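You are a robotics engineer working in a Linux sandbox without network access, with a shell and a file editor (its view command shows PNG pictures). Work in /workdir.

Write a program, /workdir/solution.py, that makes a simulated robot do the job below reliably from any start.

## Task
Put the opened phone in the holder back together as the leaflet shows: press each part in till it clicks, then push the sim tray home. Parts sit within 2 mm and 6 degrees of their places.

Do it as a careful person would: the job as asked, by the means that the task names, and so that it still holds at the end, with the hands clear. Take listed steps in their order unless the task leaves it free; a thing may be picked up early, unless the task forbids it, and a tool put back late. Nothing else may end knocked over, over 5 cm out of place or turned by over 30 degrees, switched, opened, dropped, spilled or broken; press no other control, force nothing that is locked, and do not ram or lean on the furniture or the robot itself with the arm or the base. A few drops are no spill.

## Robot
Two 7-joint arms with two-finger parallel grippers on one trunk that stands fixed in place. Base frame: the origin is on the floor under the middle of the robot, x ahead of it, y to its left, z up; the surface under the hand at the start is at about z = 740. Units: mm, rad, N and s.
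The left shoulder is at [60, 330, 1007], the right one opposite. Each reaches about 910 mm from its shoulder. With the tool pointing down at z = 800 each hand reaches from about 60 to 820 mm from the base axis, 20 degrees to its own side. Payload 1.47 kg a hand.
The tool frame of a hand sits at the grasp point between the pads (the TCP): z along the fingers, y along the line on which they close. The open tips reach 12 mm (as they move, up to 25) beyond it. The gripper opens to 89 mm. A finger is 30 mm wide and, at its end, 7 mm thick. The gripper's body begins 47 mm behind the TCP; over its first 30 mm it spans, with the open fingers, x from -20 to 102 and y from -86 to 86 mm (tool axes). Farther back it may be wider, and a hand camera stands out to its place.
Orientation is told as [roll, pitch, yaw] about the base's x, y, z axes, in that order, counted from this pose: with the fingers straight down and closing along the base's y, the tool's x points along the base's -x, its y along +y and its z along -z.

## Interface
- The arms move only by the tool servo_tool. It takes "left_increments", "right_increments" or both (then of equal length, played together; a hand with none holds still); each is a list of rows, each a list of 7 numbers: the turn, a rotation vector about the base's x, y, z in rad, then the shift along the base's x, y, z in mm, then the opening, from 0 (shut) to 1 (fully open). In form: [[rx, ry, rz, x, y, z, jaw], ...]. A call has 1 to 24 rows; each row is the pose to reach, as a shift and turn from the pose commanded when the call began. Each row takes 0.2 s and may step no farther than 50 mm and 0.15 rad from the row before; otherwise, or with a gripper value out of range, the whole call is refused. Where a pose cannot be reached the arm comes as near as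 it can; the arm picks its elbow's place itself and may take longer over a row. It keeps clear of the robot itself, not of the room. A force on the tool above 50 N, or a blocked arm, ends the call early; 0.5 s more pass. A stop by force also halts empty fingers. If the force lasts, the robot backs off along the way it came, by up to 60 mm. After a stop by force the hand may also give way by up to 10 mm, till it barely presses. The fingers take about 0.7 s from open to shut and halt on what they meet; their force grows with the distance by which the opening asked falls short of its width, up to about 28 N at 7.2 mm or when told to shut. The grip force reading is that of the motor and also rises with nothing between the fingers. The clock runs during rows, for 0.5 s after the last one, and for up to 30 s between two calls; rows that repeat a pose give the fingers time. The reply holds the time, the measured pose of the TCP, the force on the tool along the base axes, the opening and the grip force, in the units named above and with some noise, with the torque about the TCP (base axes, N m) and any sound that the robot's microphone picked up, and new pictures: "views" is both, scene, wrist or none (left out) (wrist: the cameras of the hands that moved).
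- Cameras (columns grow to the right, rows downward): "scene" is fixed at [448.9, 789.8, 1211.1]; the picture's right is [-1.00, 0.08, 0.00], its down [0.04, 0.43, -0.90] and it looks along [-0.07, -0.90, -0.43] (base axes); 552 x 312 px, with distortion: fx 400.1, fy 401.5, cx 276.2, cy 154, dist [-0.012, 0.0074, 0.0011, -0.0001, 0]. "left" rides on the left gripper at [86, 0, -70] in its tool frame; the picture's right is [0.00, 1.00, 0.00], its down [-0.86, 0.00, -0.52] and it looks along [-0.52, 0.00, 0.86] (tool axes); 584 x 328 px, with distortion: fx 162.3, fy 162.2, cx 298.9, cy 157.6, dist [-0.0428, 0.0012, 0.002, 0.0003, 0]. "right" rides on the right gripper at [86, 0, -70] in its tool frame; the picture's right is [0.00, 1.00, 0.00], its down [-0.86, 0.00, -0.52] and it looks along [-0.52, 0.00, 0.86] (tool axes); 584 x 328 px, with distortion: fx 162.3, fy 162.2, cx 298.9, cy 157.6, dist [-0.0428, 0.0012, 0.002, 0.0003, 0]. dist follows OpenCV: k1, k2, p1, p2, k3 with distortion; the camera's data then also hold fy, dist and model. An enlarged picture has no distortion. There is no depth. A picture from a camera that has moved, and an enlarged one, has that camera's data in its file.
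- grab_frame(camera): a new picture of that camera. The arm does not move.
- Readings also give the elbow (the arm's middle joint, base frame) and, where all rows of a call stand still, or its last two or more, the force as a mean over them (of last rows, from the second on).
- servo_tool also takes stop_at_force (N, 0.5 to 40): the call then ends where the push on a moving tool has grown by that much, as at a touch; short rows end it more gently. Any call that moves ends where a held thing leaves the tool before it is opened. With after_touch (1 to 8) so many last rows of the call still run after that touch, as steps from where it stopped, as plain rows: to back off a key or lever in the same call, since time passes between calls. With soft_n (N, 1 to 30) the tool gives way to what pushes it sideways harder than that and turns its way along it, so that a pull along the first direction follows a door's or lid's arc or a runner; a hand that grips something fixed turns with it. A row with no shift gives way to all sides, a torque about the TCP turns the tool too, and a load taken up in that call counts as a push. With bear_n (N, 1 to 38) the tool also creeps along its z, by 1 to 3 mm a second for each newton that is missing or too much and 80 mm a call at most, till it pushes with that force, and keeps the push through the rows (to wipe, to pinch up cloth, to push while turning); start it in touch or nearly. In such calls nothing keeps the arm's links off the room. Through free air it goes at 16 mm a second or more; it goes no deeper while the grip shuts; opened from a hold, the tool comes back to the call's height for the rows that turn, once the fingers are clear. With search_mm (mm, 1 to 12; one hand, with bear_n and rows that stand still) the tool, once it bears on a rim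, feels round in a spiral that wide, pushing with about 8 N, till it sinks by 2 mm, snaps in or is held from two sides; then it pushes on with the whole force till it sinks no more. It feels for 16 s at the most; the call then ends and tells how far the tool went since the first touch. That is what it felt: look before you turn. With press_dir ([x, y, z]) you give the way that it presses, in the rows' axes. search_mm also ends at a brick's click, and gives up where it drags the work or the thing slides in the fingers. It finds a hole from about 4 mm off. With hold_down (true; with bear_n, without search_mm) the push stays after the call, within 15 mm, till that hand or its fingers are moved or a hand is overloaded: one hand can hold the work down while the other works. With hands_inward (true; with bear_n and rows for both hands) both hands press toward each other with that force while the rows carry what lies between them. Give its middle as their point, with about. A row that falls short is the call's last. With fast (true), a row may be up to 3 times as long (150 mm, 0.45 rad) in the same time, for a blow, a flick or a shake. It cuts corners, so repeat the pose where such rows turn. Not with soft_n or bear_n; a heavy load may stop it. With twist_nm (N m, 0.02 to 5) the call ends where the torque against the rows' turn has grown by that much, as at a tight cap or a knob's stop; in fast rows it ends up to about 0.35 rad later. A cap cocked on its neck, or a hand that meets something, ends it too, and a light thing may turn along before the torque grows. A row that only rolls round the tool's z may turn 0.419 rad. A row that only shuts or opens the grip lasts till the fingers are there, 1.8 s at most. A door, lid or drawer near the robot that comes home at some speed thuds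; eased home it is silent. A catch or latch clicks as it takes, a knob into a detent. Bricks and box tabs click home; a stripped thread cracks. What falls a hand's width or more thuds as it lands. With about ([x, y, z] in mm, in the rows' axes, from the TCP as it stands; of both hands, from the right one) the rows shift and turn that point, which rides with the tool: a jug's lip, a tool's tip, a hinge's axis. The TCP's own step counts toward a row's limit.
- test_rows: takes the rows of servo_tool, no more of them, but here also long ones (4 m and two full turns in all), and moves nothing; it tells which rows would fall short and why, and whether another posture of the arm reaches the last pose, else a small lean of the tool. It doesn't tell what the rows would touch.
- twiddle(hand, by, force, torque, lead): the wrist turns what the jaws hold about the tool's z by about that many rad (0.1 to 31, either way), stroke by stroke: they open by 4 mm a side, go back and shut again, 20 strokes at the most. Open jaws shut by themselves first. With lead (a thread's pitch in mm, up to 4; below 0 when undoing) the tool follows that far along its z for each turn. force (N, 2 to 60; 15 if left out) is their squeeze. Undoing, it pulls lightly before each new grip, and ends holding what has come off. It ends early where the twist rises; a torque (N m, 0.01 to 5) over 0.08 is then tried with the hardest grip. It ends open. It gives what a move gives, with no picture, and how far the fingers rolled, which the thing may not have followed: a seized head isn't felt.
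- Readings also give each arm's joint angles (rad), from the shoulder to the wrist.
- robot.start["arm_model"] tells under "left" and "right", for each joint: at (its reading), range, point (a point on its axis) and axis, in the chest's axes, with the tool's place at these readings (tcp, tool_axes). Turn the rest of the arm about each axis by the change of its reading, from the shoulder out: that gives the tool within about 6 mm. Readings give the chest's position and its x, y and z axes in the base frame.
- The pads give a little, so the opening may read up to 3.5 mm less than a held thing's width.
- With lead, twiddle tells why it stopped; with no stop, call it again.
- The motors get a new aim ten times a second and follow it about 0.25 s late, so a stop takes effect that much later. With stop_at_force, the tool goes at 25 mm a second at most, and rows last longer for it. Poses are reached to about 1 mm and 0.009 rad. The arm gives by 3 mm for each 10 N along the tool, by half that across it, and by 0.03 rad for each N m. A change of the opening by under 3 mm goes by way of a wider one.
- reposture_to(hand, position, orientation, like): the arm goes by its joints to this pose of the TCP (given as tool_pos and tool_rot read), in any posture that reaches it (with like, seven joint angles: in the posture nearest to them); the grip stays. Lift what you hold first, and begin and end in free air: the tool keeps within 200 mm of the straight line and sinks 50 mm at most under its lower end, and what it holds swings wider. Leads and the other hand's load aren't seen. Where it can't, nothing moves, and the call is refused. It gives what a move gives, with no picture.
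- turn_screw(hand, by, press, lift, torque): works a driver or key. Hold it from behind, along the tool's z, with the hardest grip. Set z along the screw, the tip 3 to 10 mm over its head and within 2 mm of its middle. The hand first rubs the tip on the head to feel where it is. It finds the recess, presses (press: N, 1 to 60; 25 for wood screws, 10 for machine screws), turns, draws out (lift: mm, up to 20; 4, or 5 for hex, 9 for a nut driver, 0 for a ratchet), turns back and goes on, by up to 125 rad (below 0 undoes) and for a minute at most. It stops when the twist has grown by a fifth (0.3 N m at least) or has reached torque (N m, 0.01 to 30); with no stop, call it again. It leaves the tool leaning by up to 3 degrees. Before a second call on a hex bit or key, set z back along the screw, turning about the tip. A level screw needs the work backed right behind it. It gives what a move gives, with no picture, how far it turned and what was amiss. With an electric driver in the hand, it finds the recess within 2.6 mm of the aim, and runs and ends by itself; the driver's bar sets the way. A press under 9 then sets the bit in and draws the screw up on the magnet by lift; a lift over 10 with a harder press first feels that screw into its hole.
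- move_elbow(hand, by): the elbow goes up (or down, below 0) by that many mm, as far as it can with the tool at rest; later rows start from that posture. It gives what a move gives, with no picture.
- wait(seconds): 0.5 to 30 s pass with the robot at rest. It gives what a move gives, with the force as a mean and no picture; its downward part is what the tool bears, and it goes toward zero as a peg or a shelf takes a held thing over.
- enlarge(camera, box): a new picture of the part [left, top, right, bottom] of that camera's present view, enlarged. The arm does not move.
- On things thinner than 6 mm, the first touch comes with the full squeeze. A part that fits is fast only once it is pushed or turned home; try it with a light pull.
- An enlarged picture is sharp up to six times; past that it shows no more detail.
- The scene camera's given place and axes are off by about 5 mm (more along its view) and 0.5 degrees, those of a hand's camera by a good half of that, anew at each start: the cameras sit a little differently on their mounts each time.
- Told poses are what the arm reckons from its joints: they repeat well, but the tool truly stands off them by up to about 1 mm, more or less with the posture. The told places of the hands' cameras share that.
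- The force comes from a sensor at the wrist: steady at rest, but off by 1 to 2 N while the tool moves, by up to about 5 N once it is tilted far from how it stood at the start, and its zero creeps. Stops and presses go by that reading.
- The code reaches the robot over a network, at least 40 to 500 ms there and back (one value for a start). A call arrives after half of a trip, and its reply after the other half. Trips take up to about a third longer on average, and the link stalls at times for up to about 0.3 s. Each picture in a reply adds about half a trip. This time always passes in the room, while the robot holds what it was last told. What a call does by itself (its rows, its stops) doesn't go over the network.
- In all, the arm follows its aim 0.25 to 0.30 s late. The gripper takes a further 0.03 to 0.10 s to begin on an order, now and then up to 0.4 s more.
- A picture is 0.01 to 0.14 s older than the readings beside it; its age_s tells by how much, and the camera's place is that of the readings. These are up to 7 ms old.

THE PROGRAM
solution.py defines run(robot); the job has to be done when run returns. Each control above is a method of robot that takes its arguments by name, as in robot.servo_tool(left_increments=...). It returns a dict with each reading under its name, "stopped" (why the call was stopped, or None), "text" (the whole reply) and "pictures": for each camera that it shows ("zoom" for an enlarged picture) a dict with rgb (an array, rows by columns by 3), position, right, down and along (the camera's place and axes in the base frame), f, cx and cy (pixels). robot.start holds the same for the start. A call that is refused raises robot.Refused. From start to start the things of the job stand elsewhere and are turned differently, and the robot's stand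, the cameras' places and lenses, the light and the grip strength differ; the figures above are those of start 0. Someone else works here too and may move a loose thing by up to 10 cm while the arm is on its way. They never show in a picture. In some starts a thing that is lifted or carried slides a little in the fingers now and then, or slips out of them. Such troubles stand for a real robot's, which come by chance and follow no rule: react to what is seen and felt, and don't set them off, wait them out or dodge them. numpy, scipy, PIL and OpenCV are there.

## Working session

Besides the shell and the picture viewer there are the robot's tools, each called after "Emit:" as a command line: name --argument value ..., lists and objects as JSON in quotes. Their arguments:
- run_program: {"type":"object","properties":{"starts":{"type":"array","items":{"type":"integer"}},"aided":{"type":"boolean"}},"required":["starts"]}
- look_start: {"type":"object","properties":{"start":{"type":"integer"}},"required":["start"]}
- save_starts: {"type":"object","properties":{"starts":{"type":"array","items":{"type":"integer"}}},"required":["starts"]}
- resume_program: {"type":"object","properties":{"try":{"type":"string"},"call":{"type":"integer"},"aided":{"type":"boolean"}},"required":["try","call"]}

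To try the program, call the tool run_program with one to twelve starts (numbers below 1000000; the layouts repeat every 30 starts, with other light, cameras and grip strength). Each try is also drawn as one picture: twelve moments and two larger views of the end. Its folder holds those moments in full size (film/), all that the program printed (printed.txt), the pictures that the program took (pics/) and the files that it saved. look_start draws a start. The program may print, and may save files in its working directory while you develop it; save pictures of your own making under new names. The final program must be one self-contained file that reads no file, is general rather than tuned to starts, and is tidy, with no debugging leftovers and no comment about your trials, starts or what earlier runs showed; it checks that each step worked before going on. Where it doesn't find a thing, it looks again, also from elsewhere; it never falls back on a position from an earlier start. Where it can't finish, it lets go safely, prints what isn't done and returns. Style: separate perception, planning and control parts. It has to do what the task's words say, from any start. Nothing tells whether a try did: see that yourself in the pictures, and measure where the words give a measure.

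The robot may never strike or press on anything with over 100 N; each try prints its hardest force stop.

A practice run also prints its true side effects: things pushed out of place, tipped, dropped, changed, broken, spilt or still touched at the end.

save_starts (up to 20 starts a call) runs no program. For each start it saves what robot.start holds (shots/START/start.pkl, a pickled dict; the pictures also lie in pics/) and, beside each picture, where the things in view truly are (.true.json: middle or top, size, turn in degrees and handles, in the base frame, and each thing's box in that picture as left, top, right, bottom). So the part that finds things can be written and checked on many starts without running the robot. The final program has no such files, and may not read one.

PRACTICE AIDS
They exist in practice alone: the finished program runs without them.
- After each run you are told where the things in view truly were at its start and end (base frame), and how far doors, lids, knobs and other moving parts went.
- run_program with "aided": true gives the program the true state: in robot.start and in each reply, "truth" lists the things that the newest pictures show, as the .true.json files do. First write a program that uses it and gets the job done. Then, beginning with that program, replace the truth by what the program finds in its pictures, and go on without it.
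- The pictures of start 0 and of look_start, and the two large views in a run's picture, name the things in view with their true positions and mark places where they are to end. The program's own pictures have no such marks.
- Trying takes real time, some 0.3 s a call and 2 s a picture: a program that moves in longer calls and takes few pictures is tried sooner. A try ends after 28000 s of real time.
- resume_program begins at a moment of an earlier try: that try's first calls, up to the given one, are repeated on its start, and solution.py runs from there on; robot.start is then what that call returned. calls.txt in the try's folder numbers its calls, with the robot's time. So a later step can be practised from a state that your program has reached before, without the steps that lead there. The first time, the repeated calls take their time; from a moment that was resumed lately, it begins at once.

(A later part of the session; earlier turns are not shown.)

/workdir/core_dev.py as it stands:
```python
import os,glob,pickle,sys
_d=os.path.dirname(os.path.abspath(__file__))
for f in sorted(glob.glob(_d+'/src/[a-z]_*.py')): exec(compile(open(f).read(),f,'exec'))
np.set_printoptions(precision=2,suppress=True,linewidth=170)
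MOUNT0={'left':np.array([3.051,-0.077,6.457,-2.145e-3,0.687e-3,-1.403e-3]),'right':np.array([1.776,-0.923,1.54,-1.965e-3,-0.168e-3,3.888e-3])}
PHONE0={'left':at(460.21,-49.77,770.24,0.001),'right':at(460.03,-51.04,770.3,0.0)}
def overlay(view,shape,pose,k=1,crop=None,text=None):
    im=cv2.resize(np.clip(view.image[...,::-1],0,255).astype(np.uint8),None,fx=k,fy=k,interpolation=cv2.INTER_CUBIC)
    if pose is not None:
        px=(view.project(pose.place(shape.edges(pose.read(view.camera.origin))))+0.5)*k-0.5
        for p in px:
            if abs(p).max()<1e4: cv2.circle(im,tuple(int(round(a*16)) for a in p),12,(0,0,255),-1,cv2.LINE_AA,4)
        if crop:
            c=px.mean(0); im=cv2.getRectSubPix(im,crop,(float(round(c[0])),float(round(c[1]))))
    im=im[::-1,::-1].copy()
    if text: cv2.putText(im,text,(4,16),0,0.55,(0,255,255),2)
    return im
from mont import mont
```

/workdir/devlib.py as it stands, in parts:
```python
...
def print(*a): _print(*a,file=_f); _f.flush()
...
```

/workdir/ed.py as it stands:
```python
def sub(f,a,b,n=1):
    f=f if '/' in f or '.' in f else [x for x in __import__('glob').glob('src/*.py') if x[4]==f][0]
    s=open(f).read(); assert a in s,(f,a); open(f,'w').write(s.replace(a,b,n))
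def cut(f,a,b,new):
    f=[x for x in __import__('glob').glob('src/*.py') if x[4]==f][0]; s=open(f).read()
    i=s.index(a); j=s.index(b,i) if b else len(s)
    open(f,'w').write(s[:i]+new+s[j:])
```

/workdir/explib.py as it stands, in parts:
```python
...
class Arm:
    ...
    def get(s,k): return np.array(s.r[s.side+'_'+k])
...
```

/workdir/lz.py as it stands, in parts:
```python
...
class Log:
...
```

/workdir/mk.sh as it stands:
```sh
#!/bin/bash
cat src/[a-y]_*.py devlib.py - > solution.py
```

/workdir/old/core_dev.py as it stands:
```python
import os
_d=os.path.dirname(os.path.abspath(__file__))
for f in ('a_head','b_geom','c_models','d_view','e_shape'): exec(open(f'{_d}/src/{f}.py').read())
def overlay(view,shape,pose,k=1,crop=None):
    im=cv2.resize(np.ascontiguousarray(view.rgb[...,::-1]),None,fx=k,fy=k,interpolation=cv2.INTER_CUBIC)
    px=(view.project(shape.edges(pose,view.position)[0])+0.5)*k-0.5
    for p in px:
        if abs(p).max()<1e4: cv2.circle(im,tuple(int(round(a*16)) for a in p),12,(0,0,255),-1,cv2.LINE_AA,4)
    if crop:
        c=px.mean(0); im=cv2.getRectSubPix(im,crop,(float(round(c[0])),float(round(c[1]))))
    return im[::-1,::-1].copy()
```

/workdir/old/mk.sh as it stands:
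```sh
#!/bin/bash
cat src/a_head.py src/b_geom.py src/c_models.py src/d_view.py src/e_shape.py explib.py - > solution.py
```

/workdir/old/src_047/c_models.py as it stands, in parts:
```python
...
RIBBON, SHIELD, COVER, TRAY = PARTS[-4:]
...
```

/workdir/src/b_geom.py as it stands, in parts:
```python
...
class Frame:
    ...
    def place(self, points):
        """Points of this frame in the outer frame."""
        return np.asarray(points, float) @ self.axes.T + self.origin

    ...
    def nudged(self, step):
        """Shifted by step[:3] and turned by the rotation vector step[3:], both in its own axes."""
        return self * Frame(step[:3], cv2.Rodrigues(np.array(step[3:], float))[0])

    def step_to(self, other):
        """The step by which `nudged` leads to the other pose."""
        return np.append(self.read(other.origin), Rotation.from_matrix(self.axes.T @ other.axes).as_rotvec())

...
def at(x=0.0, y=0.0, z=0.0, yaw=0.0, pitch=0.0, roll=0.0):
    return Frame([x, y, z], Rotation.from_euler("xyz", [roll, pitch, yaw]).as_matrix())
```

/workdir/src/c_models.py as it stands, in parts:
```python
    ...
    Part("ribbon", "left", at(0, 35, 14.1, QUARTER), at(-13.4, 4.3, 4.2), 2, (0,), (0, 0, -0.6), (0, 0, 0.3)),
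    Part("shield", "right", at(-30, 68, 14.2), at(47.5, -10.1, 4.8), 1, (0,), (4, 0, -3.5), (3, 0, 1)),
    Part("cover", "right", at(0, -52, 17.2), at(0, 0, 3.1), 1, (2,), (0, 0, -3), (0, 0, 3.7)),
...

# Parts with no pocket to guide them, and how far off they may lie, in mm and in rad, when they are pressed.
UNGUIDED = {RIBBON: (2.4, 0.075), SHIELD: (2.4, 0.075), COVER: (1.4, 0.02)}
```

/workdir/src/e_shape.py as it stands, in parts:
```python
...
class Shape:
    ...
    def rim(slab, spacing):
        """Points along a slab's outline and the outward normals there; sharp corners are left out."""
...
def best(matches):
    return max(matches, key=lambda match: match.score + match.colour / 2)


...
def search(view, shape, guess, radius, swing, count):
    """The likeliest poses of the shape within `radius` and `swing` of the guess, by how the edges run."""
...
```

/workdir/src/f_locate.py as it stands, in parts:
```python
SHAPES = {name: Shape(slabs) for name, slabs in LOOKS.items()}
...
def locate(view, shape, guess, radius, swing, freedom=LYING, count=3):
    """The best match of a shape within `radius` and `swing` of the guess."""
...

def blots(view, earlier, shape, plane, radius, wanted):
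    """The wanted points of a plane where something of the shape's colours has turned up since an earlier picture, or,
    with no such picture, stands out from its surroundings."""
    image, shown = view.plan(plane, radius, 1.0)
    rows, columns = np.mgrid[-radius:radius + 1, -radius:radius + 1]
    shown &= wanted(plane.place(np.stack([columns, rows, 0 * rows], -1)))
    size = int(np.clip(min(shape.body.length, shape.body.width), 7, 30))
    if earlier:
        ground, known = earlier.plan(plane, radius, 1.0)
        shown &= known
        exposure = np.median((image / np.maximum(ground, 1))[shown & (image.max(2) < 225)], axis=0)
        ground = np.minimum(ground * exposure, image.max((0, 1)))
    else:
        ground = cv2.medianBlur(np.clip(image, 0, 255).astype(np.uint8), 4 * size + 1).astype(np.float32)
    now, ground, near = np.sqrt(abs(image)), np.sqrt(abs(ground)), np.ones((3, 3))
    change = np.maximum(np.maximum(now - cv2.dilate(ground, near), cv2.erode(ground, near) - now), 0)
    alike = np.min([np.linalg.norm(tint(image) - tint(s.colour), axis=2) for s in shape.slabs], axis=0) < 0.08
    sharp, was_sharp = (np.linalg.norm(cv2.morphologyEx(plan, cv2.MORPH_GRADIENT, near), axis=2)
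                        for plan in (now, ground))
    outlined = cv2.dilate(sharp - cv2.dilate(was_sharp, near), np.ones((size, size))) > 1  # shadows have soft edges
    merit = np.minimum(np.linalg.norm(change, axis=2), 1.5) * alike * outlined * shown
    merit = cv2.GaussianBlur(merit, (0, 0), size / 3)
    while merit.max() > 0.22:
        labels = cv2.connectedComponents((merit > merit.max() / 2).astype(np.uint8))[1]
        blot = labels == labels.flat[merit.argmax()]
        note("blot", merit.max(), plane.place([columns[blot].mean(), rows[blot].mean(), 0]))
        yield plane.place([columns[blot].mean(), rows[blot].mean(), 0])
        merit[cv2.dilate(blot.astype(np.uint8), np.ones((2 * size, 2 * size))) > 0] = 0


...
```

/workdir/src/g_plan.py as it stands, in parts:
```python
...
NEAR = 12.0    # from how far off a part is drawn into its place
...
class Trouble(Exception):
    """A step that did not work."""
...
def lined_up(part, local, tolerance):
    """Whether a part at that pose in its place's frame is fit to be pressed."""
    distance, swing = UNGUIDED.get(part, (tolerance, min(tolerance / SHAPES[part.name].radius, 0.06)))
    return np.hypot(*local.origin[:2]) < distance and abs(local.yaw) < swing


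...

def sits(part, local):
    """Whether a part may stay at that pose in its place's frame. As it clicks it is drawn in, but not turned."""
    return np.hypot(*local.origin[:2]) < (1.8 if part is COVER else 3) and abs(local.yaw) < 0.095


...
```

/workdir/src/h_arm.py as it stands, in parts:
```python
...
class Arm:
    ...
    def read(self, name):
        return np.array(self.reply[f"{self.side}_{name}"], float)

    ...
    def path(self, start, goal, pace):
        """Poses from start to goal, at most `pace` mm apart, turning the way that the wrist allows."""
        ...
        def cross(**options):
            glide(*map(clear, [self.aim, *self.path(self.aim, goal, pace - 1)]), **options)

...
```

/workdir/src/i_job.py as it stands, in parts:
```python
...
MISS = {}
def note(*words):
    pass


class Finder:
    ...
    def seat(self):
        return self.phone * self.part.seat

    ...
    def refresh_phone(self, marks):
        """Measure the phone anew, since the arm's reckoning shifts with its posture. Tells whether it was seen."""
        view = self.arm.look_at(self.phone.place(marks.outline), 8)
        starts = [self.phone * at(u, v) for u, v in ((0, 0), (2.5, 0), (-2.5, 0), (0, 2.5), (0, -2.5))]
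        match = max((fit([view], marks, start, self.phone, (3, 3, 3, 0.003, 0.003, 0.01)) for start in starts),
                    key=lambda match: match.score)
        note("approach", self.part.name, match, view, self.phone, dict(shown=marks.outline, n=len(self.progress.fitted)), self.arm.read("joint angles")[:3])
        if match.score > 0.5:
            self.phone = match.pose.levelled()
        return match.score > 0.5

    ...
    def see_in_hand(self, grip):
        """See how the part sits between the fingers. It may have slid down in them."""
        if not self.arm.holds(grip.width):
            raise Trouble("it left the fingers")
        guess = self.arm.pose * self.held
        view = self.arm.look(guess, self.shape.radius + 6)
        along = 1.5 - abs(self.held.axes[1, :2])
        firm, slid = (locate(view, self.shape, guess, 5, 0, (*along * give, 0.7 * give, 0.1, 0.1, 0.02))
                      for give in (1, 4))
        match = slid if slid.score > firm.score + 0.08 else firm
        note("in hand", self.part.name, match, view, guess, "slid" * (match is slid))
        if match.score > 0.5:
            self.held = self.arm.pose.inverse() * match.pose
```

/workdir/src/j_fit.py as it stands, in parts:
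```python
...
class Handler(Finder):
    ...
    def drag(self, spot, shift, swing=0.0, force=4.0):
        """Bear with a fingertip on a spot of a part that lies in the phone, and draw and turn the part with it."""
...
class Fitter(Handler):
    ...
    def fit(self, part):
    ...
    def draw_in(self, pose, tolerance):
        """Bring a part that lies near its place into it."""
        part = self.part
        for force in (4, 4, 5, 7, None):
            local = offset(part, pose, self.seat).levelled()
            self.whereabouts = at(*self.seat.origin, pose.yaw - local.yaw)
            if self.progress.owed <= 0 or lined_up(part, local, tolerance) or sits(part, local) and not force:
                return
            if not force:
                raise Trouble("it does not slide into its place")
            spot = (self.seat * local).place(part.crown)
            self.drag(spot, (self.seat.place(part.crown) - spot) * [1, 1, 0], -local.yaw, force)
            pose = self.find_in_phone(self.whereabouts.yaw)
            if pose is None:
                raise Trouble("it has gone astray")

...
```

```bash
cd /workdir && cat > ih.py <<'EOF'
from lz import *
for d in sorted(glob.glob('runs/05[67]_*')):
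    L=Log(os.path.basename(d))
    for i,(p,tag,name) in enumerate(L.ix):
        if tag!='in hand': continue
        e=L[i]; v,g,sh=e['view'],e['guess'],SHAPES[name]
        along=1.5-abs(v.camera.axes[:,0]@g.axes)[:2]
        fr=lambda give:(*along*give,0.7*give,.1,.1,.02)
        firm,slid=(locate(v,sh,g,5,0,fr(k)) for k in (1,4))
        old=slid if slid.score>firm.score+.08 else firm
        ax=np.cross(v.camera.axes[:,0]@g.axes,[0,0,1])
        near=best(fit([v],sh,g.nudged([0,0,0,*(r*ax)]),g,fr(1)) for r in (0,.12,-.12))
        st=lambda m:'%s s%.2f c%.2f'%(np.round(g.step_to(m.pose)*[1,1,1,57,57,57],1),m.score,m.colour)
        df=np.linalg.norm((old.pose.origin-near.pose.origin)[:2])
        if df>.6 or near.score>old.score+.06: print(d[-3:],i,name,'old',st(old),'near',st(near))
EOF
python ih.py | sed 's/  */ /g'
```

```text
511 18 small camera old [ 2.9 0.4 -2. 4.9 -2.5 0.7] s0.87 c0.93 near [ 1.1 0.3 -0.3 4.7 -0.8 -0.1] s0.79 c0.92
511 69 shield old [ 0.2 -1.1 0.6 -2.5 0.5 0.4] s0.40 c0.99 near [-1.4 -0.8 -1.2 -2.3 1.7 0.7] s0.45 c0.99
513 25 earpiece old [ 0. 1.7 -0. 0.7 -5.2 -0.3] s0.74 c0.93 near [ 0.1 0.9 -0.3 -5.9 -5.3 -0.3] s0.65 c0.87
515 18 small camera old [-0.1 0.5 0. 0.1 -4.9 -0.5] s0.81 c0.92 near [-0.1 0.5 0.1 0.1 -5.1 -0.6] s0.89 c0.92
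516 25 earpiece old [0.1 1.2 0.5 1.5 0.4 0.3] s0.68 c0.95 near [ 0.2 0.5 0. -5.9 -2. 0.3] s0.50 c0.88
516 71 shield old [-2.4 0.8 0.7 1.4 1.3 0.5] s0.50 c0.99 near [-0.4 0.6 0.7 7.8 0.8 -0. ] s0.45 c1.00
518 71 shield old [-0.4 -0.5 -0.5 0.1 -1.8 -0.8] s0.68 c1.00 near [-0.2 -0.5 -0.3 0.1 -0.2 -0.7] s0.83 c1.00
519 11 large camera old [ 2. -0.1 -1.5 0. -1.6 0.5] s0.86 c1.00 near [ 0.8 -0.2 -0.5 -0.4 -0.7 -0.1] s0.77 c1.00
522 18 small camera old [ 0. 0.1 -0.1 3.1 0.4 -0.1] s0.75 c0.94 near [ 0. 0.1 -0.1 2. 0.3 0.4] s0.81 c0.94
522 25 earpiece old [-1.8 0.1 -0.6 2.2 20.6 0.9] s0.68 c0.99 near [-0.3 0.2 -0.1 4. 1.5 -0.2] s0.87 c0.97
522 42 charging board old [ 0.1 0.9 0.4 -0.2 0.1 -0.4] s0.63 c0.77 near [-0. 0.4 0.6 0.8 2.6 -0.4] s0.78 c0.77
522 53 loudspeaker old [ 0. 0.4 -0.1 -0.3 -0.6 -0.2] s0.78 c1.00 near [ 0.1 -0.6 -0.2 -12.4 -1.3 0. ] s0.74 c1.00
523 72 ribbon old [-0.7 -0. 0.8 2.1 -0.9 -0.7] s0.38 c0.74 near [-0.3 -0.2 0.4 3.8 -0.7 -1.4] s0.62 c0.79
524 18 small camera old [ 1.1 -0.2 0.4 -10.4 -0.5 0.2] s0.78 c0.93 near [ 1.1 0.4 -0.1 -1.3 -3.9 0.3] s0.41 c0.82
524 25 earpiece old [ 0.2 3.1 -1.9 4.3 2.7 0.4] s0.95 c0.92 near [-0.2 1.2 -0.1 0.9 8.7 0.7] s0.80 c0.90
524 68 shield old [-0.8 -0.3 0.4 -2.5 0.7 0.3] s0.52 c1.00 near [ 0.5 -0.3 1.6 -6.9 -0.4 -0. ] s0.48 c1.00
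525 25 earpiece old [-0.5 3.1 -4.2 3.1 -0.8 0.1] s0.97 c0.89 near [-0.6 0.4 -0.7 5.8 2. 0.4] s0.71 c0.93
525 80 shield old [ 0.2 0.9 -2. 0.2 -0.8 0.4] s0.84 c1.00 near [-1.1 0.6 -0.5 -0.5 0. 0.3] s0.64 c0.99
526 62 ribbon old [ 4.7 -0.1 0.6 2.1 -0.1 0.1] s0.53 c0.66 near [ 0.5 -0. 0.7 -6.4 -0.1 0.1] s0.69 c0.73
527 76 shield old [-0.5 -0.8 -2.6 0.5 0.7 -0.1] s0.85 c1.00 near [-2.1 -0.3 -1.7 -6.7 1.8 0. ] s0.48 c0.95
529 53 charging board old [ 0. 0.4 0.4 -1.2 0.3 0. ] s0.60 c0.78 near [-0.1 -0.1 0.5 0.4 2.2 -0.1] s0.79 c0.77
531 25 earpiece old [ 0.2 2.6 -2.3 2. -1.5 0. ] s0.82 c0.93 near [ 0.3 1. -0.7 0.6 -2.3 0. ] s0.67 c0.94
532 45 loudspeaker old [-0.2 1.2 -2.8 0.4 -0.3 -0.2] s0.99 c1.00 near [-0.1 0.6 -2.1 -0.2 -0.2 -0.2] s0.82 c1.00
533 23 small camera old [ 2.6 0.1 -1.9 0.9 -1.1 0.3] s0.88 c0.91 near [ 1.3 0.2 -1. 1.4 -0.3 0.7] s0.76 c0.90
533 75 shield old [-0.2 -0.8 -0. -1.8 0.6 0.3] s0.54 c1.00 near [-1.7 -0.5 -1.3 -2.2 1.5 0.7] s0.58 c1.00
534 30 earpiece old [-0.3 2.2 -2.3 1.2 3.5 -0.4] s0.97 c0.90 near [-0.2 0.8 -0.8 0. 2.7 -0.3] s0.82 c0.91
534 52 vibration motor old [ 0.3 1. -1.6 10.8 -4.6 0. ] s0.69 c0.77 near [-0.2 0.1 -1.9 -3.5 2.8 0. ] s0.74 c0.77
```

```bash
cd /workdir && cat > ih.py <<'EOF'
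from lz import *
from multiprocessing import Pool
def one(d):
    L=Log(os.path.basename(d)); out=[]; stats=[]
    for i,(p,tag,name) in enumerate(L.ix):
        if tag!='in hand': continue
        e=L[i]; v,g,sh=e['view'],e['guess'],SHAPES[name]
        along=1.5-abs(v.camera.axes[:,0]@g.axes)[:2]
        ax=np.cross(v.camera.axes[:,0]@g.axes,[0,0,1])
        starts=[g.nudged([0,0,0,*(r*ax)]) for r in (0,.12,-.12)]+search(v,sh,g,5,0,3)
        firm,sunk,loose=(best(fit([v],sh,s,g,(*fr,.1,.1,.02)) for s in starts) for fr in ((*along,.25),(*np.minimum(along,1)*0+(2-along)*.25,3),(*4*along,2.8)))
        new=sunk if sunk.score>firm.score+.08 and g.read(sunk.pose.origin)[2]<-1 else firm
        k='sunk' if new is sunk else 'firm'
        if new.score<.6 and loose.score>new.score+.08: new=loose; k='loose'
        st=lambda pose:str(np.round(g.read(pose.origin),1))
        j=[k for k in range(i,min(i+4,len(L.ix))) if L.ix[k][1]=='in phone']
        if not j: continue
        f=L[j[0]]; land=f['guess'].read(f['pose'].origin)[:2]+([.75,0] if 0 and name=='shield' else 0)
        true=g.read(e['pose'].origin)[:2]+land
        stats.append((name,np.linalg.norm(land),np.linalg.norm(true-g.read(new.pose.origin)[:2]),np.linalg.norm(true)))
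        if np.linalg.norm((e['pose'].origin-new.pose.origin)[:2])>.8 or k!='firm': out.append('%s %d %s old %s new %s %s s%.2f (%.2f %.2f %.2f) true~%s'%(d[-3:],i,name[:9],st(e['pose']),st(new.pose),k,new.score,firm.score,sunk.score,loose.score,np.round(true,1)))
    return out,stats
with Pool(4) as P: R=P.map(one,sorted(glob.glob('runs/05[67]_*')))
for o,s in R:
    for l in o: print(l)
S=[x for o,s in R for x in s]
for n in ('ribbon','shield','cover'): print(n,np.round(np.sqrt(np.mean([np.minimum(x[1:],4)**2 for x in S if x[0]==n],0)),2))
EOF
python ih.py | sed 's/  */ /g'
```

```text
511 11 large cam old [ 1.9 0.4 -1. ] new [ 1.1 0.4 -0.4] firm s0.80 (0.80 0.75 0.90) true~[2.1 0.1]
512 23 earpiece old [ 0.7 -0.2 1.1] new [ 1.8 -0.3 0.2] firm s0.94 (0.94 0.95 0.95) true~[0.8 0.1]
517 11 large cam old [ 1.6 0.2 -0.9] new [ 0.8 0.2 -0.3] firm s0.82 (0.82 0.80 0.93) true~[2.5 0.6]
519 41 charging old [ 0.2 0.6 -1.3] new [ 0.1 -0.4 -0.3] firm s0.72 (0.72 0.73 0.82) true~[0.6 0.4]
521 59 ribbon old [-0.3 0.3 1. ] new [0.6 0.3 0.5] firm s0.62 (0.62 0.64 0.67) true~[0.1 0.2]
522 25 earpiece old [-1.7 0.1 -0.6] new [-0.3 0.2 -0. ] firm s0.86 (0.86 0.86 0.83) true~[-1. -0.]
522 66 ribbon old [0.3 0.4 1.2] new [1.1 0.3 0.7] firm s0.68 (0.68 0.80 0.80) true~[0.6 0.3]
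524 25 earpiece old [ 0.2 3. -1.8] new [-0.2 1.3 -0. ] firm s0.86 (0.86 0.79 0.95) true~[0.1 3. ]
525 25 earpiece old [-0.5 3.1 -4.2] new [-0.4 -0.8 -0.4] firm s0.66 (0.66 0.71 0.97) true~[-0.5 -0.1]
525 80 shield old [ 0.2 0.9 -2. ] new [ 0.1 0.9 -2. ] sunk s0.84 (0.63 0.84 0.85) true~[2. 1.2]
526 25 earpiece old [ 0.2 3.2 -2.6] new [ 0.1 0.8 -0.1] firm s0.82 (0.82 0.79 0.94) true~[0.2 3.4]
526 62 ribbon old [ 4.9 -0.1 0.5] new [ 1. -0.1 0.5] firm s0.69 (0.69 0.68 0.68) true~[1.5 0. ]
527 25 earpiece old [ 0. 1.4 -1.2] new [ 0.1 0.5 -0.2] firm s0.95 (0.95 0.86 0.96) true~[-0.1 1.8]
527 76 shield old [-0.5 -0.8 -2.6] new [-0.3 -0.8 -2.4] sunk s0.84 (0.48 0.84 0.87) true~[-1.6 -1. ]
528 18 small cam old [ 1.6 -0.1 -1.3] new [ 0.4 -0.1 -0.2] firm s0.81 (0.81 0.79 0.94) true~[1.8 0.3]
529 15 large cam old [ 1.1 0.4 -1.2] new [ 0.2 0.5 -0.4] firm s0.81 (0.81 0.81 0.86) true~[1.3 0.3]
531 25 earpiece old [ 0.2 2.6 -2.3] new [ 0.3 0.5 -0.1] firm s0.67 (0.67 0.67 0.82) true~[-0.7 -0.3]
532 45 loudspeak old [-0.2 1.2 -2.8] new [-0.1 0.1 -1.7] sunk s0.83 (0.68 0.83 1.00) true~[0.2 0.9]
532 58 ribbon old [-0.2 0.1 0.9] new [0.6 0.2 0.5] firm s0.71 (0.71 0.72 0.72) true~[0.1 0.3]
532 67 shield old [-0.4 -0.5 1.1] new [-0.3 -0.5 1.2] loose s0.74 (0.57 0.62 0.74) true~[-1.4 -0.4]
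533 23 small cam old [ 2.6 0.2 -1.8] new [ 0.4 0.1 -0.3] firm s0.72 (0.72 0.71 0.89) true~[0.8 0.1]
534 30 earpiece old [-0.3 2.2 -2.3] new [-0.2 0.2 -0.2] firm s0.82 (0.82 0.82 0.98) true~[ 0.2 -0.5]
ribbon [1.02 0.84 0.98]
shield [1.2 1.23 1.52]
cover [0.82 0.82 1.15]
```

```bash
cd /workdir && cat > /tmp/e3.py <<'EOF'
from ed import *
sub('c','at(47.5, -10.1, 4.8), 1','at(46.8, -10.1, 4.8), 1')
cut('c','# Parts with no pocket to guide them','','''# Parts with no pocket to guide them, and how far they may be turned when they are pressed.
UNGUIDED = {RIBBON: 0.075, SHIELD: 0.075, COVER: 0.02}
''')
cut('g','''    distance, swing = UNGUIDED''','''def sits(''','''    swing = UNGUIDED.get(part, min(tolerance / SHAPES[part.name].radius, 0.06))
    return np.hypot(*local.origin[:2]) < (1.4 if part is COVER else tolerance) and abs(local.yaw) < swing


def fit_to_bed(part, local):
    """Whether a finger may bring the part home from that pose in its place's frame; else it has to be taken up again.

    Under a finger a turned ribbon would click in askew, and the cover would catch on the phone's rim.
    """
    return part not in (RIBBON, COVER) or lined_up(part, local, NEAR)


''')
sub('f','''def blots(''','''def locate_held(view, shape, guess, across):
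    """The match of a shape held at about that pose, by pads that close along a direction of its frame.

    Its size tells little about its distance, so it is taken to have slid only where that fits clearly better.
    """
    def attempt(*spreads):
        return best(fit([view], shape, start, guess, (*spreads, 0.1, 0.1, 0.02)) for start in starts)

    starts = [guess.nudged([0, 0, 0, *roll * np.cross(across, [0, 0, 1])]) for roll in (0, 0.12, -0.12)]
    starts += search(view, shape, guess, 5, 0, 3)
    pinched = abs(across[:2])
    firm, sunk, loose = attempt(*1.5 - pinched, 0.25), attempt(*0.15 + pinched / 4, 3), attempt(*6 - 4 * pinched, 3)
    match = sunk if sunk.score > firm.score + 0.08 and sunk.pose.origin[2] < guess.origin[2] - 1 else firm
    return loose if match.score < 0.6 and loose.score > match.score + 0.08 else match


def blots(''')
cut('i','''        along = 1.5 - abs(self.held''','''        if match.score > 0.5:
            self.held''','''        match = locate_held(view, self.shape, guess, self.held.axes[1])
        note("in hand", self.part.name, match, view, guess)
''')
sub('j','''            if not force:
                raise Trouble("it does not slide into its place")
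            spot = (self.seat * local).place(part.crown)
            self.drag(spot, (self.seat.place(part.crown) - spot) * [1, 1, 0], -local.yaw, force)
''','''            if not force or not fit_to_bed(part, local):
                raise Trouble("it does not slide into its place")
            spot = (self.seat * local).place(part.crown)
            shift = (self.seat.place(part.crown) - spot) * [1, 1, 0]
            if part is RIBBON and np.linalg.norm(shift) > 6:  # stop short, to see whether it has turned
                shift *= 1 - 4 / np.linalg.norm(shift)
            self.drag(spot, shift, -local.yaw, force)
''')
EOF
python /tmp/e3.py; cat > tail_m.py <<'EOF'
import random
_run4=run
def run(robot):
    rnd=random.Random(int(robot.start['pictures']['left']['rgb'].astype(int).sum()))
    for n,lo,hi in (('ribbon',2.5,8),('shield',1.8,5)):
        r,a=rnd.uniform(lo,hi),rnd.uniform(0,6.28); MISS[n]=(round(r*np.cos(a),1),round(r*np.sin(a),1),0,-.02)
    print('MISS',MISS); _run4(robot)
EOF
(cat tail_t.py tail_m.py; echo "LIMIT=900; ONLY=['main board','charging board','battery','ribbon','shield']") | ./mk.sh
```

```text
(no output)
```

Emit:
run_program --starts '[535,536,537,538,539,540,541,542,543,544]' --aided true

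```text
start 535: the program ran to its end; ended at 522 s after 315 calls; force stops 0; side effects: none; picture: runs/058_start535/film.png
truly, at the start (base frame, mm): loaded sim tray middle [372.0, -202.0, 755.0], turned -107.0 degrees; green main board middle [457.0, 229.0, 755.0], turned -99.0 degrees; large silver camera middle [446.0, 160.0, 757.0], turned -99.0 degrees; small gold camera middle [437.0, 106.0, 756.0], turned -99.0 degrees; black earpiece middle [378.0, 115.0, 756.0], turned -99.0 degrees; round vibration motor middle [318.0, 125.0, 756.0], turned -99.0 degrees; blue charging board middle [338.0, 248.0, 756.0], turned -99.0 degrees; grey loudspeaker middle [327.0, 179.0, 756.0], turned -99.0 degrees; silver phone battery middle [511.0, -249.0, 756.0], turned -107.0 degrees; orange ribbon link middle [394.0, 219.0, 754.0], turned -9.0 degrees; black board shield middle [427.0, -223.0, 755.0], turned -107.0 degrees; teal back cover middle [420.0, -347.0, 759.0], turned -107.0 degrees; opened teal phone middle [460.0, -50.0, 772.0], turned -90.0 degrees; blue small parts mat middle [389.0, 184.0, 747.0], turned -99.0 degrees; phone leaflet middle [763.0, -106.0, 873.0], turned -79.0 degrees; blue large parts mat middle [435.0, -297.0, 750.0], turned -107.0 degrees
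truly, at the end (base frame, mm): loaded sim tray middle [372.0, -202.0, 755.0], turned -107.0 degrees; green main board middle [508.0, -60.0, 773.0], turned -90.0 degrees; large silver camera middle [446.0, 160.0, 757.0], turned -99.0 degrees; small gold camera middle [437.0, 106.0, 756.0], turned -99.0 degrees; black earpiece middle [378.0, 115.0, 756.0], turned -99.0 degrees; blue charging board middle [395.0, -46.0, 772.0], turned -90.0 degrees; grey loudspeaker middle [327.0, 179.0, 756.0], turned -99.0 degrees; silver phone battery middle [448.0, -50.0, 772.0], turned -90.0 degrees; orange ribbon link middle [447.0, -46.0, 774.0], turned -93.0 degrees; black board shield middle [507.0, -60.0, 775.0], turned -90.0 degrees; teal back cover middle [420.0, -347.0, 759.0], turned -107.0 degrees; blue large parts mat middle [435.0, -297.0, 750.0], turned -107.0 degrees; blue small parts mat middle [389.0, 184.0, 747.0], turned -99.0 degrees; phone leaflet middle [763.0, -106.0, 873.0], turned -79.0 degrees; opened teal phone middle [460.0, -50.0, 772.0], turned -90.0 degrees
FAILED []
real 300 s

start 536: the program ran to its end; ended at 467 s after 270 calls; force stops 0; side effects: none; picture: runs/058_start536/film.png
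truly, at the start (base frame, mm): loaded sim tray middle [478.0, -258.0, 755.0], turned -111.0 degrees; green main board middle [679.0, 147.0, 755.0], turned -103.0 degrees; large silver camera middle [663.0, 79.0, 757.0], turned -103.0 degrees; small gold camera middle [650.0, 26.0, 756.0], turned -103.0 degrees; black earpiece middle [592.0, 40.0, 756.0], turned -103.0 degrees; round vibration motor middle [533.0, 53.0, 756.0], turned -103.0 degrees; blue charging board middle [562.0, 175.0, 756.0], turned -103.0 degrees; grey loudspeaker middle [546.0, 107.0, 756.0], turned -103.0 degrees; silver phone battery middle [613.0, -314.0, 756.0], turned -111.0 degrees; orange ribbon link middle [616.0, 142.0, 754.0], turned -13.0 degrees; black board shield middle [530.0, -283.0, 755.0], turned -111.0 degrees; teal back cover middle [516.0, -406.0, 759.0], turned -111.0 degrees; opened teal phone middle [560.0, -100.0, 772.0], turned -90.0 degrees; blue small parts mat middle [608.0, 108.0, 747.0], turned -103.0 degrees; blue large parts mat middle [535.0, -357.0, 750.0], turned -111.0 degrees
truly, at the end (base frame, mm): loaded sim tray middle [478.0, -258.0, 755.0], turned -111.0 degrees; green main board middle [608.0, -110.0, 773.0], turned -90.0 degrees; large silver camera middle [663.0, 79.0, 757.0], turned -103.0 degrees; small gold camera middle [650.0, 26.0, 756.0], turned -103.0 degrees; black earpiece middle [592.0, 40.0, 756.0], turned -103.0 degrees; round vibration motor middle [533.0, 53.0, 756.0], turned -103.0 degrees; blue charging board middle [495.0, -96.0, 772.0], turned -89.0 degrees; grey loudspeaker middle [546.0, 107.0, 756.0], turned -103.0 degrees; silver phone battery middle [548.0, -100.0, 772.0], turned -90.0 degrees; orange ribbon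 link middle [547.0, -96.0, 774.0], turned -91.0 degrees; black board shield middle [607.0, -110.0, 775.0], turned -91.0 degrees; teal back cover middle [516.0, -406.0, 759.0], turned -111.0 degrees; blue large parts mat middle [535.0, -357.0, 750.0], turned -111.0 degrees; opened teal phone middle [560.0, -100.0, 772.0], turned -90.0 degrees; blue small parts mat middle [608.0, 108.0, 747.0], turned -103.0 degrees
FAILED []
real 265 s

start 537: the program ran to its end; ended at 479 s after 268 calls; force stops 0; side effects: none; picture: runs/058_start537/film.png
truly, at the start (base frame, mm): loaded sim tray middle [594.0, -88.0, 755.0], turned -113.0 degrees; green main board middle [756.0, 322.0, 755.0], turned -109.0 degrees; large silver camera middle [733.0, 256.0, 757.0], turned -109.0 degrees; small gold camera middle [715.0, 204.0, 756.0], turned -109.0 degrees; blue charging board middle [643.0, 361.0, 756.0], turned -109.0 degrees; grey loudspeaker middle [620.0, 295.0, 756.0], turned -109.0 degrees; silver phone battery middle [726.0, -150.0, 756.0], turned -113.0 degrees; orange ribbon link middle [693.0, 323.0, 754.0], turned -19.0 degrees; black board shield middle [645.0, -115.0, 755.0], turned -113.0 degrees; teal back cover middle [625.0, -237.0, 759.0], turned -113.0 degrees; blue small parts mat middle [682.0, 290.0, 747.0], turned -109.0 degrees; opened teal phone middle [660.0, 50.0, 772.0], turned -90.0 degrees; blue large parts mat middle [646.0, -189.0, 750.0], turned -113.0 degrees
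truly, at the end (base frame, mm): loaded sim tray middle [594.0, -88.0, 755.0], turned -113.0 degrees; green main board middle [708.0, 40.0, 773.0], turned -91.0 degrees; large silver camera middle [733.0, 256.0, 757.0], turned -109.0 degrees; small gold camera middle [715.0, 204.0, 756.0], turned -109.0 degrees; blue charging board middle [595.0, 55.0, 772.0], turned -90.0 degrees; grey loudspeaker middle [620.0, 295.0, 756.0], turned -109.0 degrees; silver phone battery middle [648.0, 50.0, 772.0], turned -90.0 degrees; orange ribbon link middle [647.0, 55.0, 774.0], turned -91.0 degrees; black board shield middle [707.0, 40.0, 775.0], turned -89.0 degrees; teal back cover middle [625.0, -237.0, 759.0], turned -113.0 degrees; blue small parts mat middle [682.0, 290.0, 747.0], turned -109.0 degrees; blue large parts mat middle [646.0, -189.0, 750.0], turned -113.0 degrees; opened teal phone middle [660.0, 50.0, 772.0], turned -90.0 degrees
FAILED []
real 269 s

start 538: the program ran to its end; ended at 474 s after 262 calls; force stops 0; side effects: none; picture: runs/058_start538/film.png
truly, at the start (base frame, mm): loaded sim tray middle [376.0, -313.0, 755.0], turned -115.0 degrees; green main board middle [538.0, 141.0, 755.0], turned -86.0 degrees; large silver camera middle [543.0, 71.0, 757.0], turned -86.0 degrees; small gold camera middle [546.0, 16.0, 756.0], turned -86.0 degrees; black earpiece middle [487.0, 12.0, 756.0], turned -86.0 degrees; blue charging board middle [418.0, 133.0, 756.0], turned -86.0 degrees; grey loudspeaker middle [423.0, 63.0, 756.0], turned -86.0 degrees; silver phone battery middle [507.0, -378.0, 756.0], turned -115.0 degrees; orange ribbon link middle [480.0, 117.0, 754.0], turned 4.0 degrees; black board shield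 middle [427.0, -341.0, 755.0], turned -115.0 degrees; teal back cover middle [404.0, -462.0, 759.0], turned -115.0 degrees; opened teal phone middle [460.0, -150.0, 772.0], turned -90.0 degrees; blue small parts mat middle [482.0, 82.0, 747.0], turned -86.0 degrees; blue large parts mat middle [426.0, -415.0, 750.0], turned -115.0 degrees; phone leaflet middle [731.0, -160.0, 873.0], turned -89.0 degrees
truly, at the end (base frame, mm): loaded sim tray middle [376.0, -313.0, 755.0], turned -115.0 degrees; green main board middle [508.0, -160.0, 773.0], turned -90.0 degrees; large silver camera middle [543.0, 71.0, 757.0], turned -86.0 degrees; small gold camera middle [546.0, 16.0, 756.0], turned -86.0 degrees; black earpiece middle [487.0, 12.0, 756.0], turned -86.0 degrees; blue charging board middle [395.0, -145.0, 772.0], turned -89.0 degrees; grey loudspeaker middle [423.0, 63.0, 756.0], turned -86.0 degrees; silver phone battery middle [448.0, -150.0, 772.0], turned -90.0 degrees; orange ribbon link middle [447.0, -145.0, 774.0], turned -90.0 degrees; black board shield middle [507.0, -160.0, 775.0], turned -93.0 degrees; teal back cover middle [404.0, -462.0, 759.0], turned -115.0 degrees; blue large parts mat middle [426.0, -415.0, 750.0], turned -115.0 degrees; opened teal phone middle [460.0, -150.0, 772.0], turned -90.0 degrees; phone leaflet middle [731.0, -160.0, 873.0], turned -89.0 degrees; blue small parts mat middle [482.0, 82.0, 747.0], turned -86.0 degrees
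FAILED []
real 260 s

start 539: the program ran to its end; ended at 1537 s after 895 calls; force stops 0; side effects: sp flex is still touched; picture: runs/058_start539/film.png
truly, at the start (base frame, mm): loaded sim tray middle [506.0, -243.0, 755.0], turned -81.0 degrees; green main board middle [589.0, 268.0, 755.0], turned -63.0 degrees; large silver camera middle [621.0, 205.0, 757.0], turned -63.0 degrees; small gold camera middle [646.0, 156.0, 756.0], turned -63.0 degrees; blue charging board middle [483.0, 213.0, 756.0], turned -63.0 degrees; grey loudspeaker middle [514.0, 151.0, 756.0], turned -63.0 degrees; silver phone battery middle [651.0, -223.0, 756.0], turned -81.0 degrees; orange ribbon link middle [545.0, 222.0, 754.0], turned 27.0 degrees; black board shield middle [564.0, -237.0, 755.0], turned -81.0 degrees; teal back cover middle [612.0, -351.0, 759.0], turned -81.0 degrees; opened teal phone middle [610.0, -50.0, 772.0], turned -90.0 degrees; blue small parts mat middle [561.0, 191.0, 747.0], turned -63.0 degrees; blue large parts mat middle [604.0, -300.0, 750.0], turned -81.0 degrees
truly, at the end (base frame, mm): loaded sim tray middle [506.0, -243.0, 755.0], turned -81.0 degrees; green main board middle [657.0, -60.0, 773.0], turned -89.0 degrees; large silver camera middle [621.0, 205.0, 757.0], turned -63.0 degrees; small gold camera middle [646.0, 156.0, 756.0], turned -63.0 degrees; black earpiece middle [593.0, 129.0, 756.0], turned -63.0 degrees; round vibration motor middle [539.0, 102.0, 756.0], turned -63.0 degrees; blue charging board middle [544.0, -45.0, 772.0], turned -90.0 degrees; grey loudspeaker middle [514.0, 151.0, 756.0], turned -63.0 degrees; silver phone battery middle [597.0, -50.0, 772.0], turned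 -90.0 degrees; orange ribbon link middle [601.0, -46.0, 774.0], turned -91.0 degrees; black board shield middle [657.0, -60.0, 775.0], turned -91.0 degrees; teal back cover middle [613.0, -351.0, 759.0], turned -81.0 degrees; opened teal phone middle [610.0, -50.0, 772.0], turned -90.0 degrees; blue small parts mat middle [561.0, 191.0, 747.0], turned -63.0 degrees; phone leaflet middle [869.0, -56.0, 873.0], turned -86.0 degrees; blue large parts mat middle [604.0, -300.0, 750.0], turned -81.0 degrees
FAILED ['ribbon:False', 'TIME UP']
real 902 s

start 540: the program ran to its end; ended at 483 s after 281 calls; force stops 0; side effects: none; picture: runs/058_start540/film.png
truly, at the start (base frame, mm): loaded sim tray middle [342.0, -291.0, 755.0], turned -69.0 degrees; green main board middle [481.0, 265.0, 755.0], turned -80.0 degrees; large silver camera middle [493.0, 196.0, 757.0], turned -80.0 degrees; small gold camera middle [503.0, 142.0, 756.0], turned -80.0 degrees; black earpiece middle [444.0, 131.0, 756.0], turned -80.0 degrees; round vibration motor middle [385.0, 121.0, 756.0], turned -80.0 degrees; blue charging board middle [363.0, 244.0, 756.0], turned -80.0 degrees; grey loudspeaker middle [375.0, 175.0, 756.0], turned -80.0 degrees; silver phone battery middle [480.0, -243.0, 756.0], turned -69.0 degrees; orange ribbon link middle [425.0, 235.0, 754.0], turned 10.0 degrees; black board shield middle [398.0, -274.0, 755.0], turned -69.0 degrees; teal back cover middle [468.0, -376.0, 759.0], turned -69.0 degrees; opened teal phone middle [460.0, -50.0, 772.0], turned -90.0 degrees; blue large parts mat middle [450.0, -327.0, 750.0], turned -69.0 degrees; blue small parts mat middle [431.0, 200.0, 747.0], turned -80.0 degrees; phone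 leaflet middle [788.0, 53.0, 873.0], turned -99.0 degrees
truly, at the end (base frame, mm): loaded sim tray middle [342.0, -291.0, 755.0], turned -69.0 degrees; green main board middle [508.0, -60.0, 773.0], turned -89.0 degrees; large silver camera middle [493.0, 196.0, 757.0], turned -80.0 degrees; small gold camera middle [503.0, 142.0, 756.0], turned -80.0 degrees; black earpiece middle [444.0, 131.0, 756.0], turned -80.0 degrees; blue charging board middle [395.0, -45.0, 772.0], turned -90.0 degrees; grey loudspeaker middle [375.0, 175.0, 756.0], turned -80.0 degrees; silver phone battery middle [448.0, -50.0, 772.0], turned -90.0 degrees; orange ribbon link middle [447.0, -45.0, 774.0], turned -91.0 degrees; black board shield middle [507.0, -60.0, 775.0], turned -91.0 degrees; teal back cover middle [468.0, -376.0, 759.0], turned -69.0 degrees; blue large parts mat middle [450.0, -327.0, 750.0], turned -69.0 degrees; blue small parts mat middle [431.0, 200.0, 747.0], turned -80.0 degrees; opened teal phone middle [460.0, -50.0, 772.0], turned -90.0 degrees
FAILED []
real 273 s

start 541: the program ran to its end; ended at 511 s after 258 calls; force stops 0; side effects: none; picture: runs/058_start541/film.png
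truly, at the start (base frame, mm): loaded sim tray middle [466.0, -288.0, 755.0], turned -70.0 degrees; green main board middle [587.0, 188.0, 755.0], turned -86.0 degrees; large silver camera middle [592.0, 118.0, 757.0], turned -86.0 degrees; small gold camera middle [595.0, 63.0, 756.0], turned -86.0 degrees; black earpiece middle [536.0, 59.0, 756.0], turned -86.0 degrees; blue charging board middle [468.0, 180.0, 756.0], turned -86.0 degrees; grey loudspeaker middle [472.0, 110.0, 756.0], turned -86.0 degrees; silver phone battery middle [605.0, -242.0, 756.0], turned -70.0 degrees; orange ribbon link middle [529.0, 164.0, 754.0], turned 4.0 degrees; black board shield middle [522.0, -272.0, 755.0], turned -70.0 degrees; teal back cover middle [591.0, -374.0, 759.0], turned -70.0 degrees; blue small parts mat middle [531.0, 129.0, 747.0], turned -86.0 degrees; opened teal phone middle [610.0, -100.0, 772.0], turned -90.0 degrees; blue large parts mat middle [574.0, -326.0, 750.0], turned -70.0 degrees
truly, at the end (base frame, mm): loaded sim tray middle [467.0, -288.0, 755.0], turned -70.0 degrees; green main board middle [658.0, -110.0, 773.0], turned -90.0 degrees; large silver camera middle [592.0, 118.0, 757.0], turned -86.0 degrees; small gold camera middle [595.0, 63.0, 756.0], turned -86.0 degrees; black earpiece middle [536.0, 59.0, 756.0], turned -86.0 degrees; blue charging board middle [545.0, -95.0, 772.0], turned -90.0 degrees; grey loudspeaker middle [472.0, 110.0, 756.0], turned -86.0 degrees; silver phone battery middle [598.0, -100.0, 772.0], turned -90.0 degrees; orange ribbon link middle [597.0, -95.0, 774.0], turned -94.0 degrees; black board shield middle [657.0, -110.0, 775.0], turned -91.0 degrees; teal back cover middle [591.0, -374.0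, 759.0], turned -70.0 degrees; blue large parts mat middle [574.0, -326.0, 750.0], turned -70.0 degrees; blue small parts mat middle [531.0, 129.0, 747.0], turned -86.0 degrees; opened teal phone middle [610.0, -100.0, 772.0], turned -90.0 degrees
FAILED []
real 285 s

start 542: the program ran to its end; ended at 601 s after 336 calls; force stops 0; side effects: none; picture: runs/058_start542/film.png
truly, at the start (base frame, mm): loaded sim tray middle [445.0, -224.0, 755.0], turned -82.0 degrees; green main board middle [601.0, 227.0, 755.0], turned -85.0 degrees; large silver camera middle [607.0, 158.0, 757.0], turned -85.0 degrees; small gold camera middle [611.0, 103.0, 756.0], turned -85.0 degrees; black earpiece middle [552.0, 98.0, 756.0], turned -85.0 degrees; blue charging board middle [481.0, 218.0, 756.0], turned -85.0 degrees; grey loudspeaker middle [487.0, 148.0, 756.0], turned -85.0 degrees; silver phone battery middle [590.0, -209.0, 756.0], turned -82.0 degrees; orange ribbon link middle [543.0, 203.0, 754.0], turned 5.0 degrees; black board shield middle [503.0, -221.0, 755.0], turned -82.0 degrees; teal back cover middle [549.0, -336.0, 759.0], turned -82.0 degrees; opened teal phone middle [610.0, -50.0, 772.0], turned -90.0 degrees; blue small parts mat middle [546.0, 168.0, 747.0], turned -85.0 degrees; blue large parts mat middle [542.0, -284.0, 750.0], turned -82.0 degrees
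truly, at the end (base frame, mm): loaded sim tray middle [445.0, -224.0, 755.0], turned -82.0 degrees; green main board middle [658.0, -60.0, 773.0], turned -90.0 degrees; large silver camera middle [607.0, 158.0, 757.0], turned -85.0 degrees; small gold camera middle [611.0, 103.0, 756.0], turned -85.0 degrees; black earpiece middle [552.0, 98.0, 756.0], turned -85.0 degrees; round vibration motor middle [492.0, 93.0, 756.0], turned -85.0 degrees; blue charging board middle [545.0, -46.0, 772.0], turned -89.0 degrees; grey loudspeaker middle [487.0, 148.0, 756.0], turned -85.0 degrees; silver phone battery middle [598.0, -50.0, 772.0], turned -90.0 degrees; orange ribbon link middle [597.0, -46.0, 774.0], turned -90.0 degrees; black board shield middle [657.0, -60.0, 775.0], turned -91.0 degrees; teal back cover middle [549.0, -336.0, 759.0], turned -82.0 degrees; blue large parts mat middle [542.0, -284.0, 750.0], turned -82.0 degrees; blue small parts mat middle [546.0, 168.0, 747.0], turned -85.0 degrees; opened teal phone middle [610.0, -50.0, 772.0], turned -90.0 degrees
FAILED []
real 379 s

start 543: the program ran to its end; ended at 525 s after 279 calls; force stops 0; side effects: none; picture: runs/058_start543/film.png
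truly, at the start (base frame, mm): loaded sim tray middle [363.0, -233.0, 755.0], turned -77.0 degrees; green main board middle [629.0, 203.0, 755.0], turned -106.0 degrees; large silver camera middle [610.0, 136.0, 757.0], turned -106.0 degrees; small gold camera middle [594.0, 83.0, 756.0], turned -106.0 degrees; black earpiece middle [536.0, 100.0, 756.0], turned -106.0 degrees; round vibration motor middle [479.0, 117.0, 756.0], turned -106.0 degrees; blue charging board middle [514.0, 237.0, 756.0], turned -106.0 degrees; grey loudspeaker middle [494.0, 170.0, 756.0], turned -106.0 degrees; silver phone battery middle [506.0, -204.0, 756.0], turned -77.0 degrees; orange ribbon link middle [566.0, 201.0, 754.0], turned -16.0 degrees; black board shield middle [421.0, -224.0, 755.0], turned -77.0 degrees; teal back cover middle [477.0, -334.0, 759.0], turned -77.0 degrees; opened teal phone middle [510.0, -50.0, 772.0], turned -90.0 degrees; blue large parts mat middle [465.0, -283.0, 750.0], turned -77.0 degrees; blue small parts mat middle [556.0, 167.0, 747.0], turned -106.0 degrees
truly, at the end (base frame, mm): loaded sim tray middle [363.0, -233.0, 755.0], turned -77.0 degrees; green main board middle [558.0, -60.0, 773.0], turned -90.0 degrees; large silver camera middle [610.0, 136.0, 757.0], turned -106.0 degrees; small gold camera middle [594.0, 83.0, 756.0], turned -106.0 degrees; black earpiece middle [536.0, 100.0, 756.0], turned -106.0 degrees; round vibration motor middle [479.0, 117.0, 756.0], turned -106.0 degrees; blue charging board middle [445.0, -46.0, 772.0], turned -90.0 degrees; grey loudspeaker middle [494.0, 170.0, 756.0], turned -106.0 degrees; silver phone battery middle [498.0, -50.0, 772.0], turned -90.0 degrees; orange ribbon link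 middle [497.0, -46.0, 774.0], turned -91.0 degrees; black board shield middle [557.0, -60.0, 775.0], turned -90.0 degrees; teal back cover middle [477.0, -334.0, 759.0], turned -77.0 degrees; blue large parts mat middle [465.0, -283.0, 750.0], turned -77.0 degrees; blue small parts mat middle [556.0, 167.0, 747.0], turned -106.0 degrees; opened teal phone middle [510.0, -50.0, 772.0], turned -90.0 degrees
FAILED []
real 302 s

start 544: the program ran to its end; ended at 1442 s after 909 calls; force stops 0; side effects: none; picture: runs/058_start544/film.png
truly, at the start (base frame, mm): loaded sim tray middle [528.0, -232.0, 755.0], turned -89.0 degrees; green main board middle [684.0, 164.0, 755.0], turned -89.0 degrees; large silver camera middle [684.0, 94.0, 757.0], turned -89.0 degrees; blue charging board middle [564.0, 163.0, 756.0], turned -89.0 degrees; grey loudspeaker middle [564.0, 93.0, 756.0], turned -89.0 degrees; silver phone battery middle [674.0, -234.0, 756.0], turned -89.0 degrees; orange ribbon link middle [624.0, 144.0, 754.0], turned 1.0 degrees; black board shield middle [586.0, -235.0, 755.0], turned -89.0 degrees; teal back cover middle [618.0, -355.0, 759.0], turned -89.0 degrees; blue small parts mat middle [624.0, 109.0, 747.0], turned -89.0 degrees; opened teal phone middle [560.0, -100.0, 772.0], turned -90.0 degrees
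truly, at the end (base frame, mm): loaded sim tray middle [528.0, -232.0, 755.0], turned -89.0 degrees; green main board middle [608.0, -110.0, 773.0], turned -89.0 degrees; large silver camera middle [684.0, 94.0, 757.0], turned -89.0 degrees; small gold camera middle [685.0, 39.0, 756.0], turned -89.0 degrees; black earpiece middle [625.0, 39.0, 756.0], turned -89.0 degrees; round vibration motor middle [565.0, 38.0, 756.0], turned -89.0 degrees; blue charging board middle [495.0, -96.0, 772.0], turned -90.0 degrees; grey loudspeaker middle [564.0, 93.0, 756.0], turned -89.0 degrees; silver phone battery middle [548.0, -100.0, 772.0], turned -90.0 degrees; orange ribbon link middle [547.0, -102.0, 774.0], turned -88.0 degrees; black board shield middle [604.0, -111.0, 775.0], turned -92.0 degrees; teal back cover middle [618.0, -355.0, 759.0], turned -89.0 degrees; opened teal phone middle [560.0, -100.0, 772.0], turned -90.0 degrees; blue large parts mat middle [617.0, -303.0, 750.0], turned -89.0 degrees; blue small parts mat middle [624.0, 109.0, 747.0], turned -89.0 degrees; phone leaflet middle [886.0, -173.0, 873.0], turned -86.0 degrees
FAILED ['battery:False', 'ribbon:False', 'TIME UP']
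real 900 s
```

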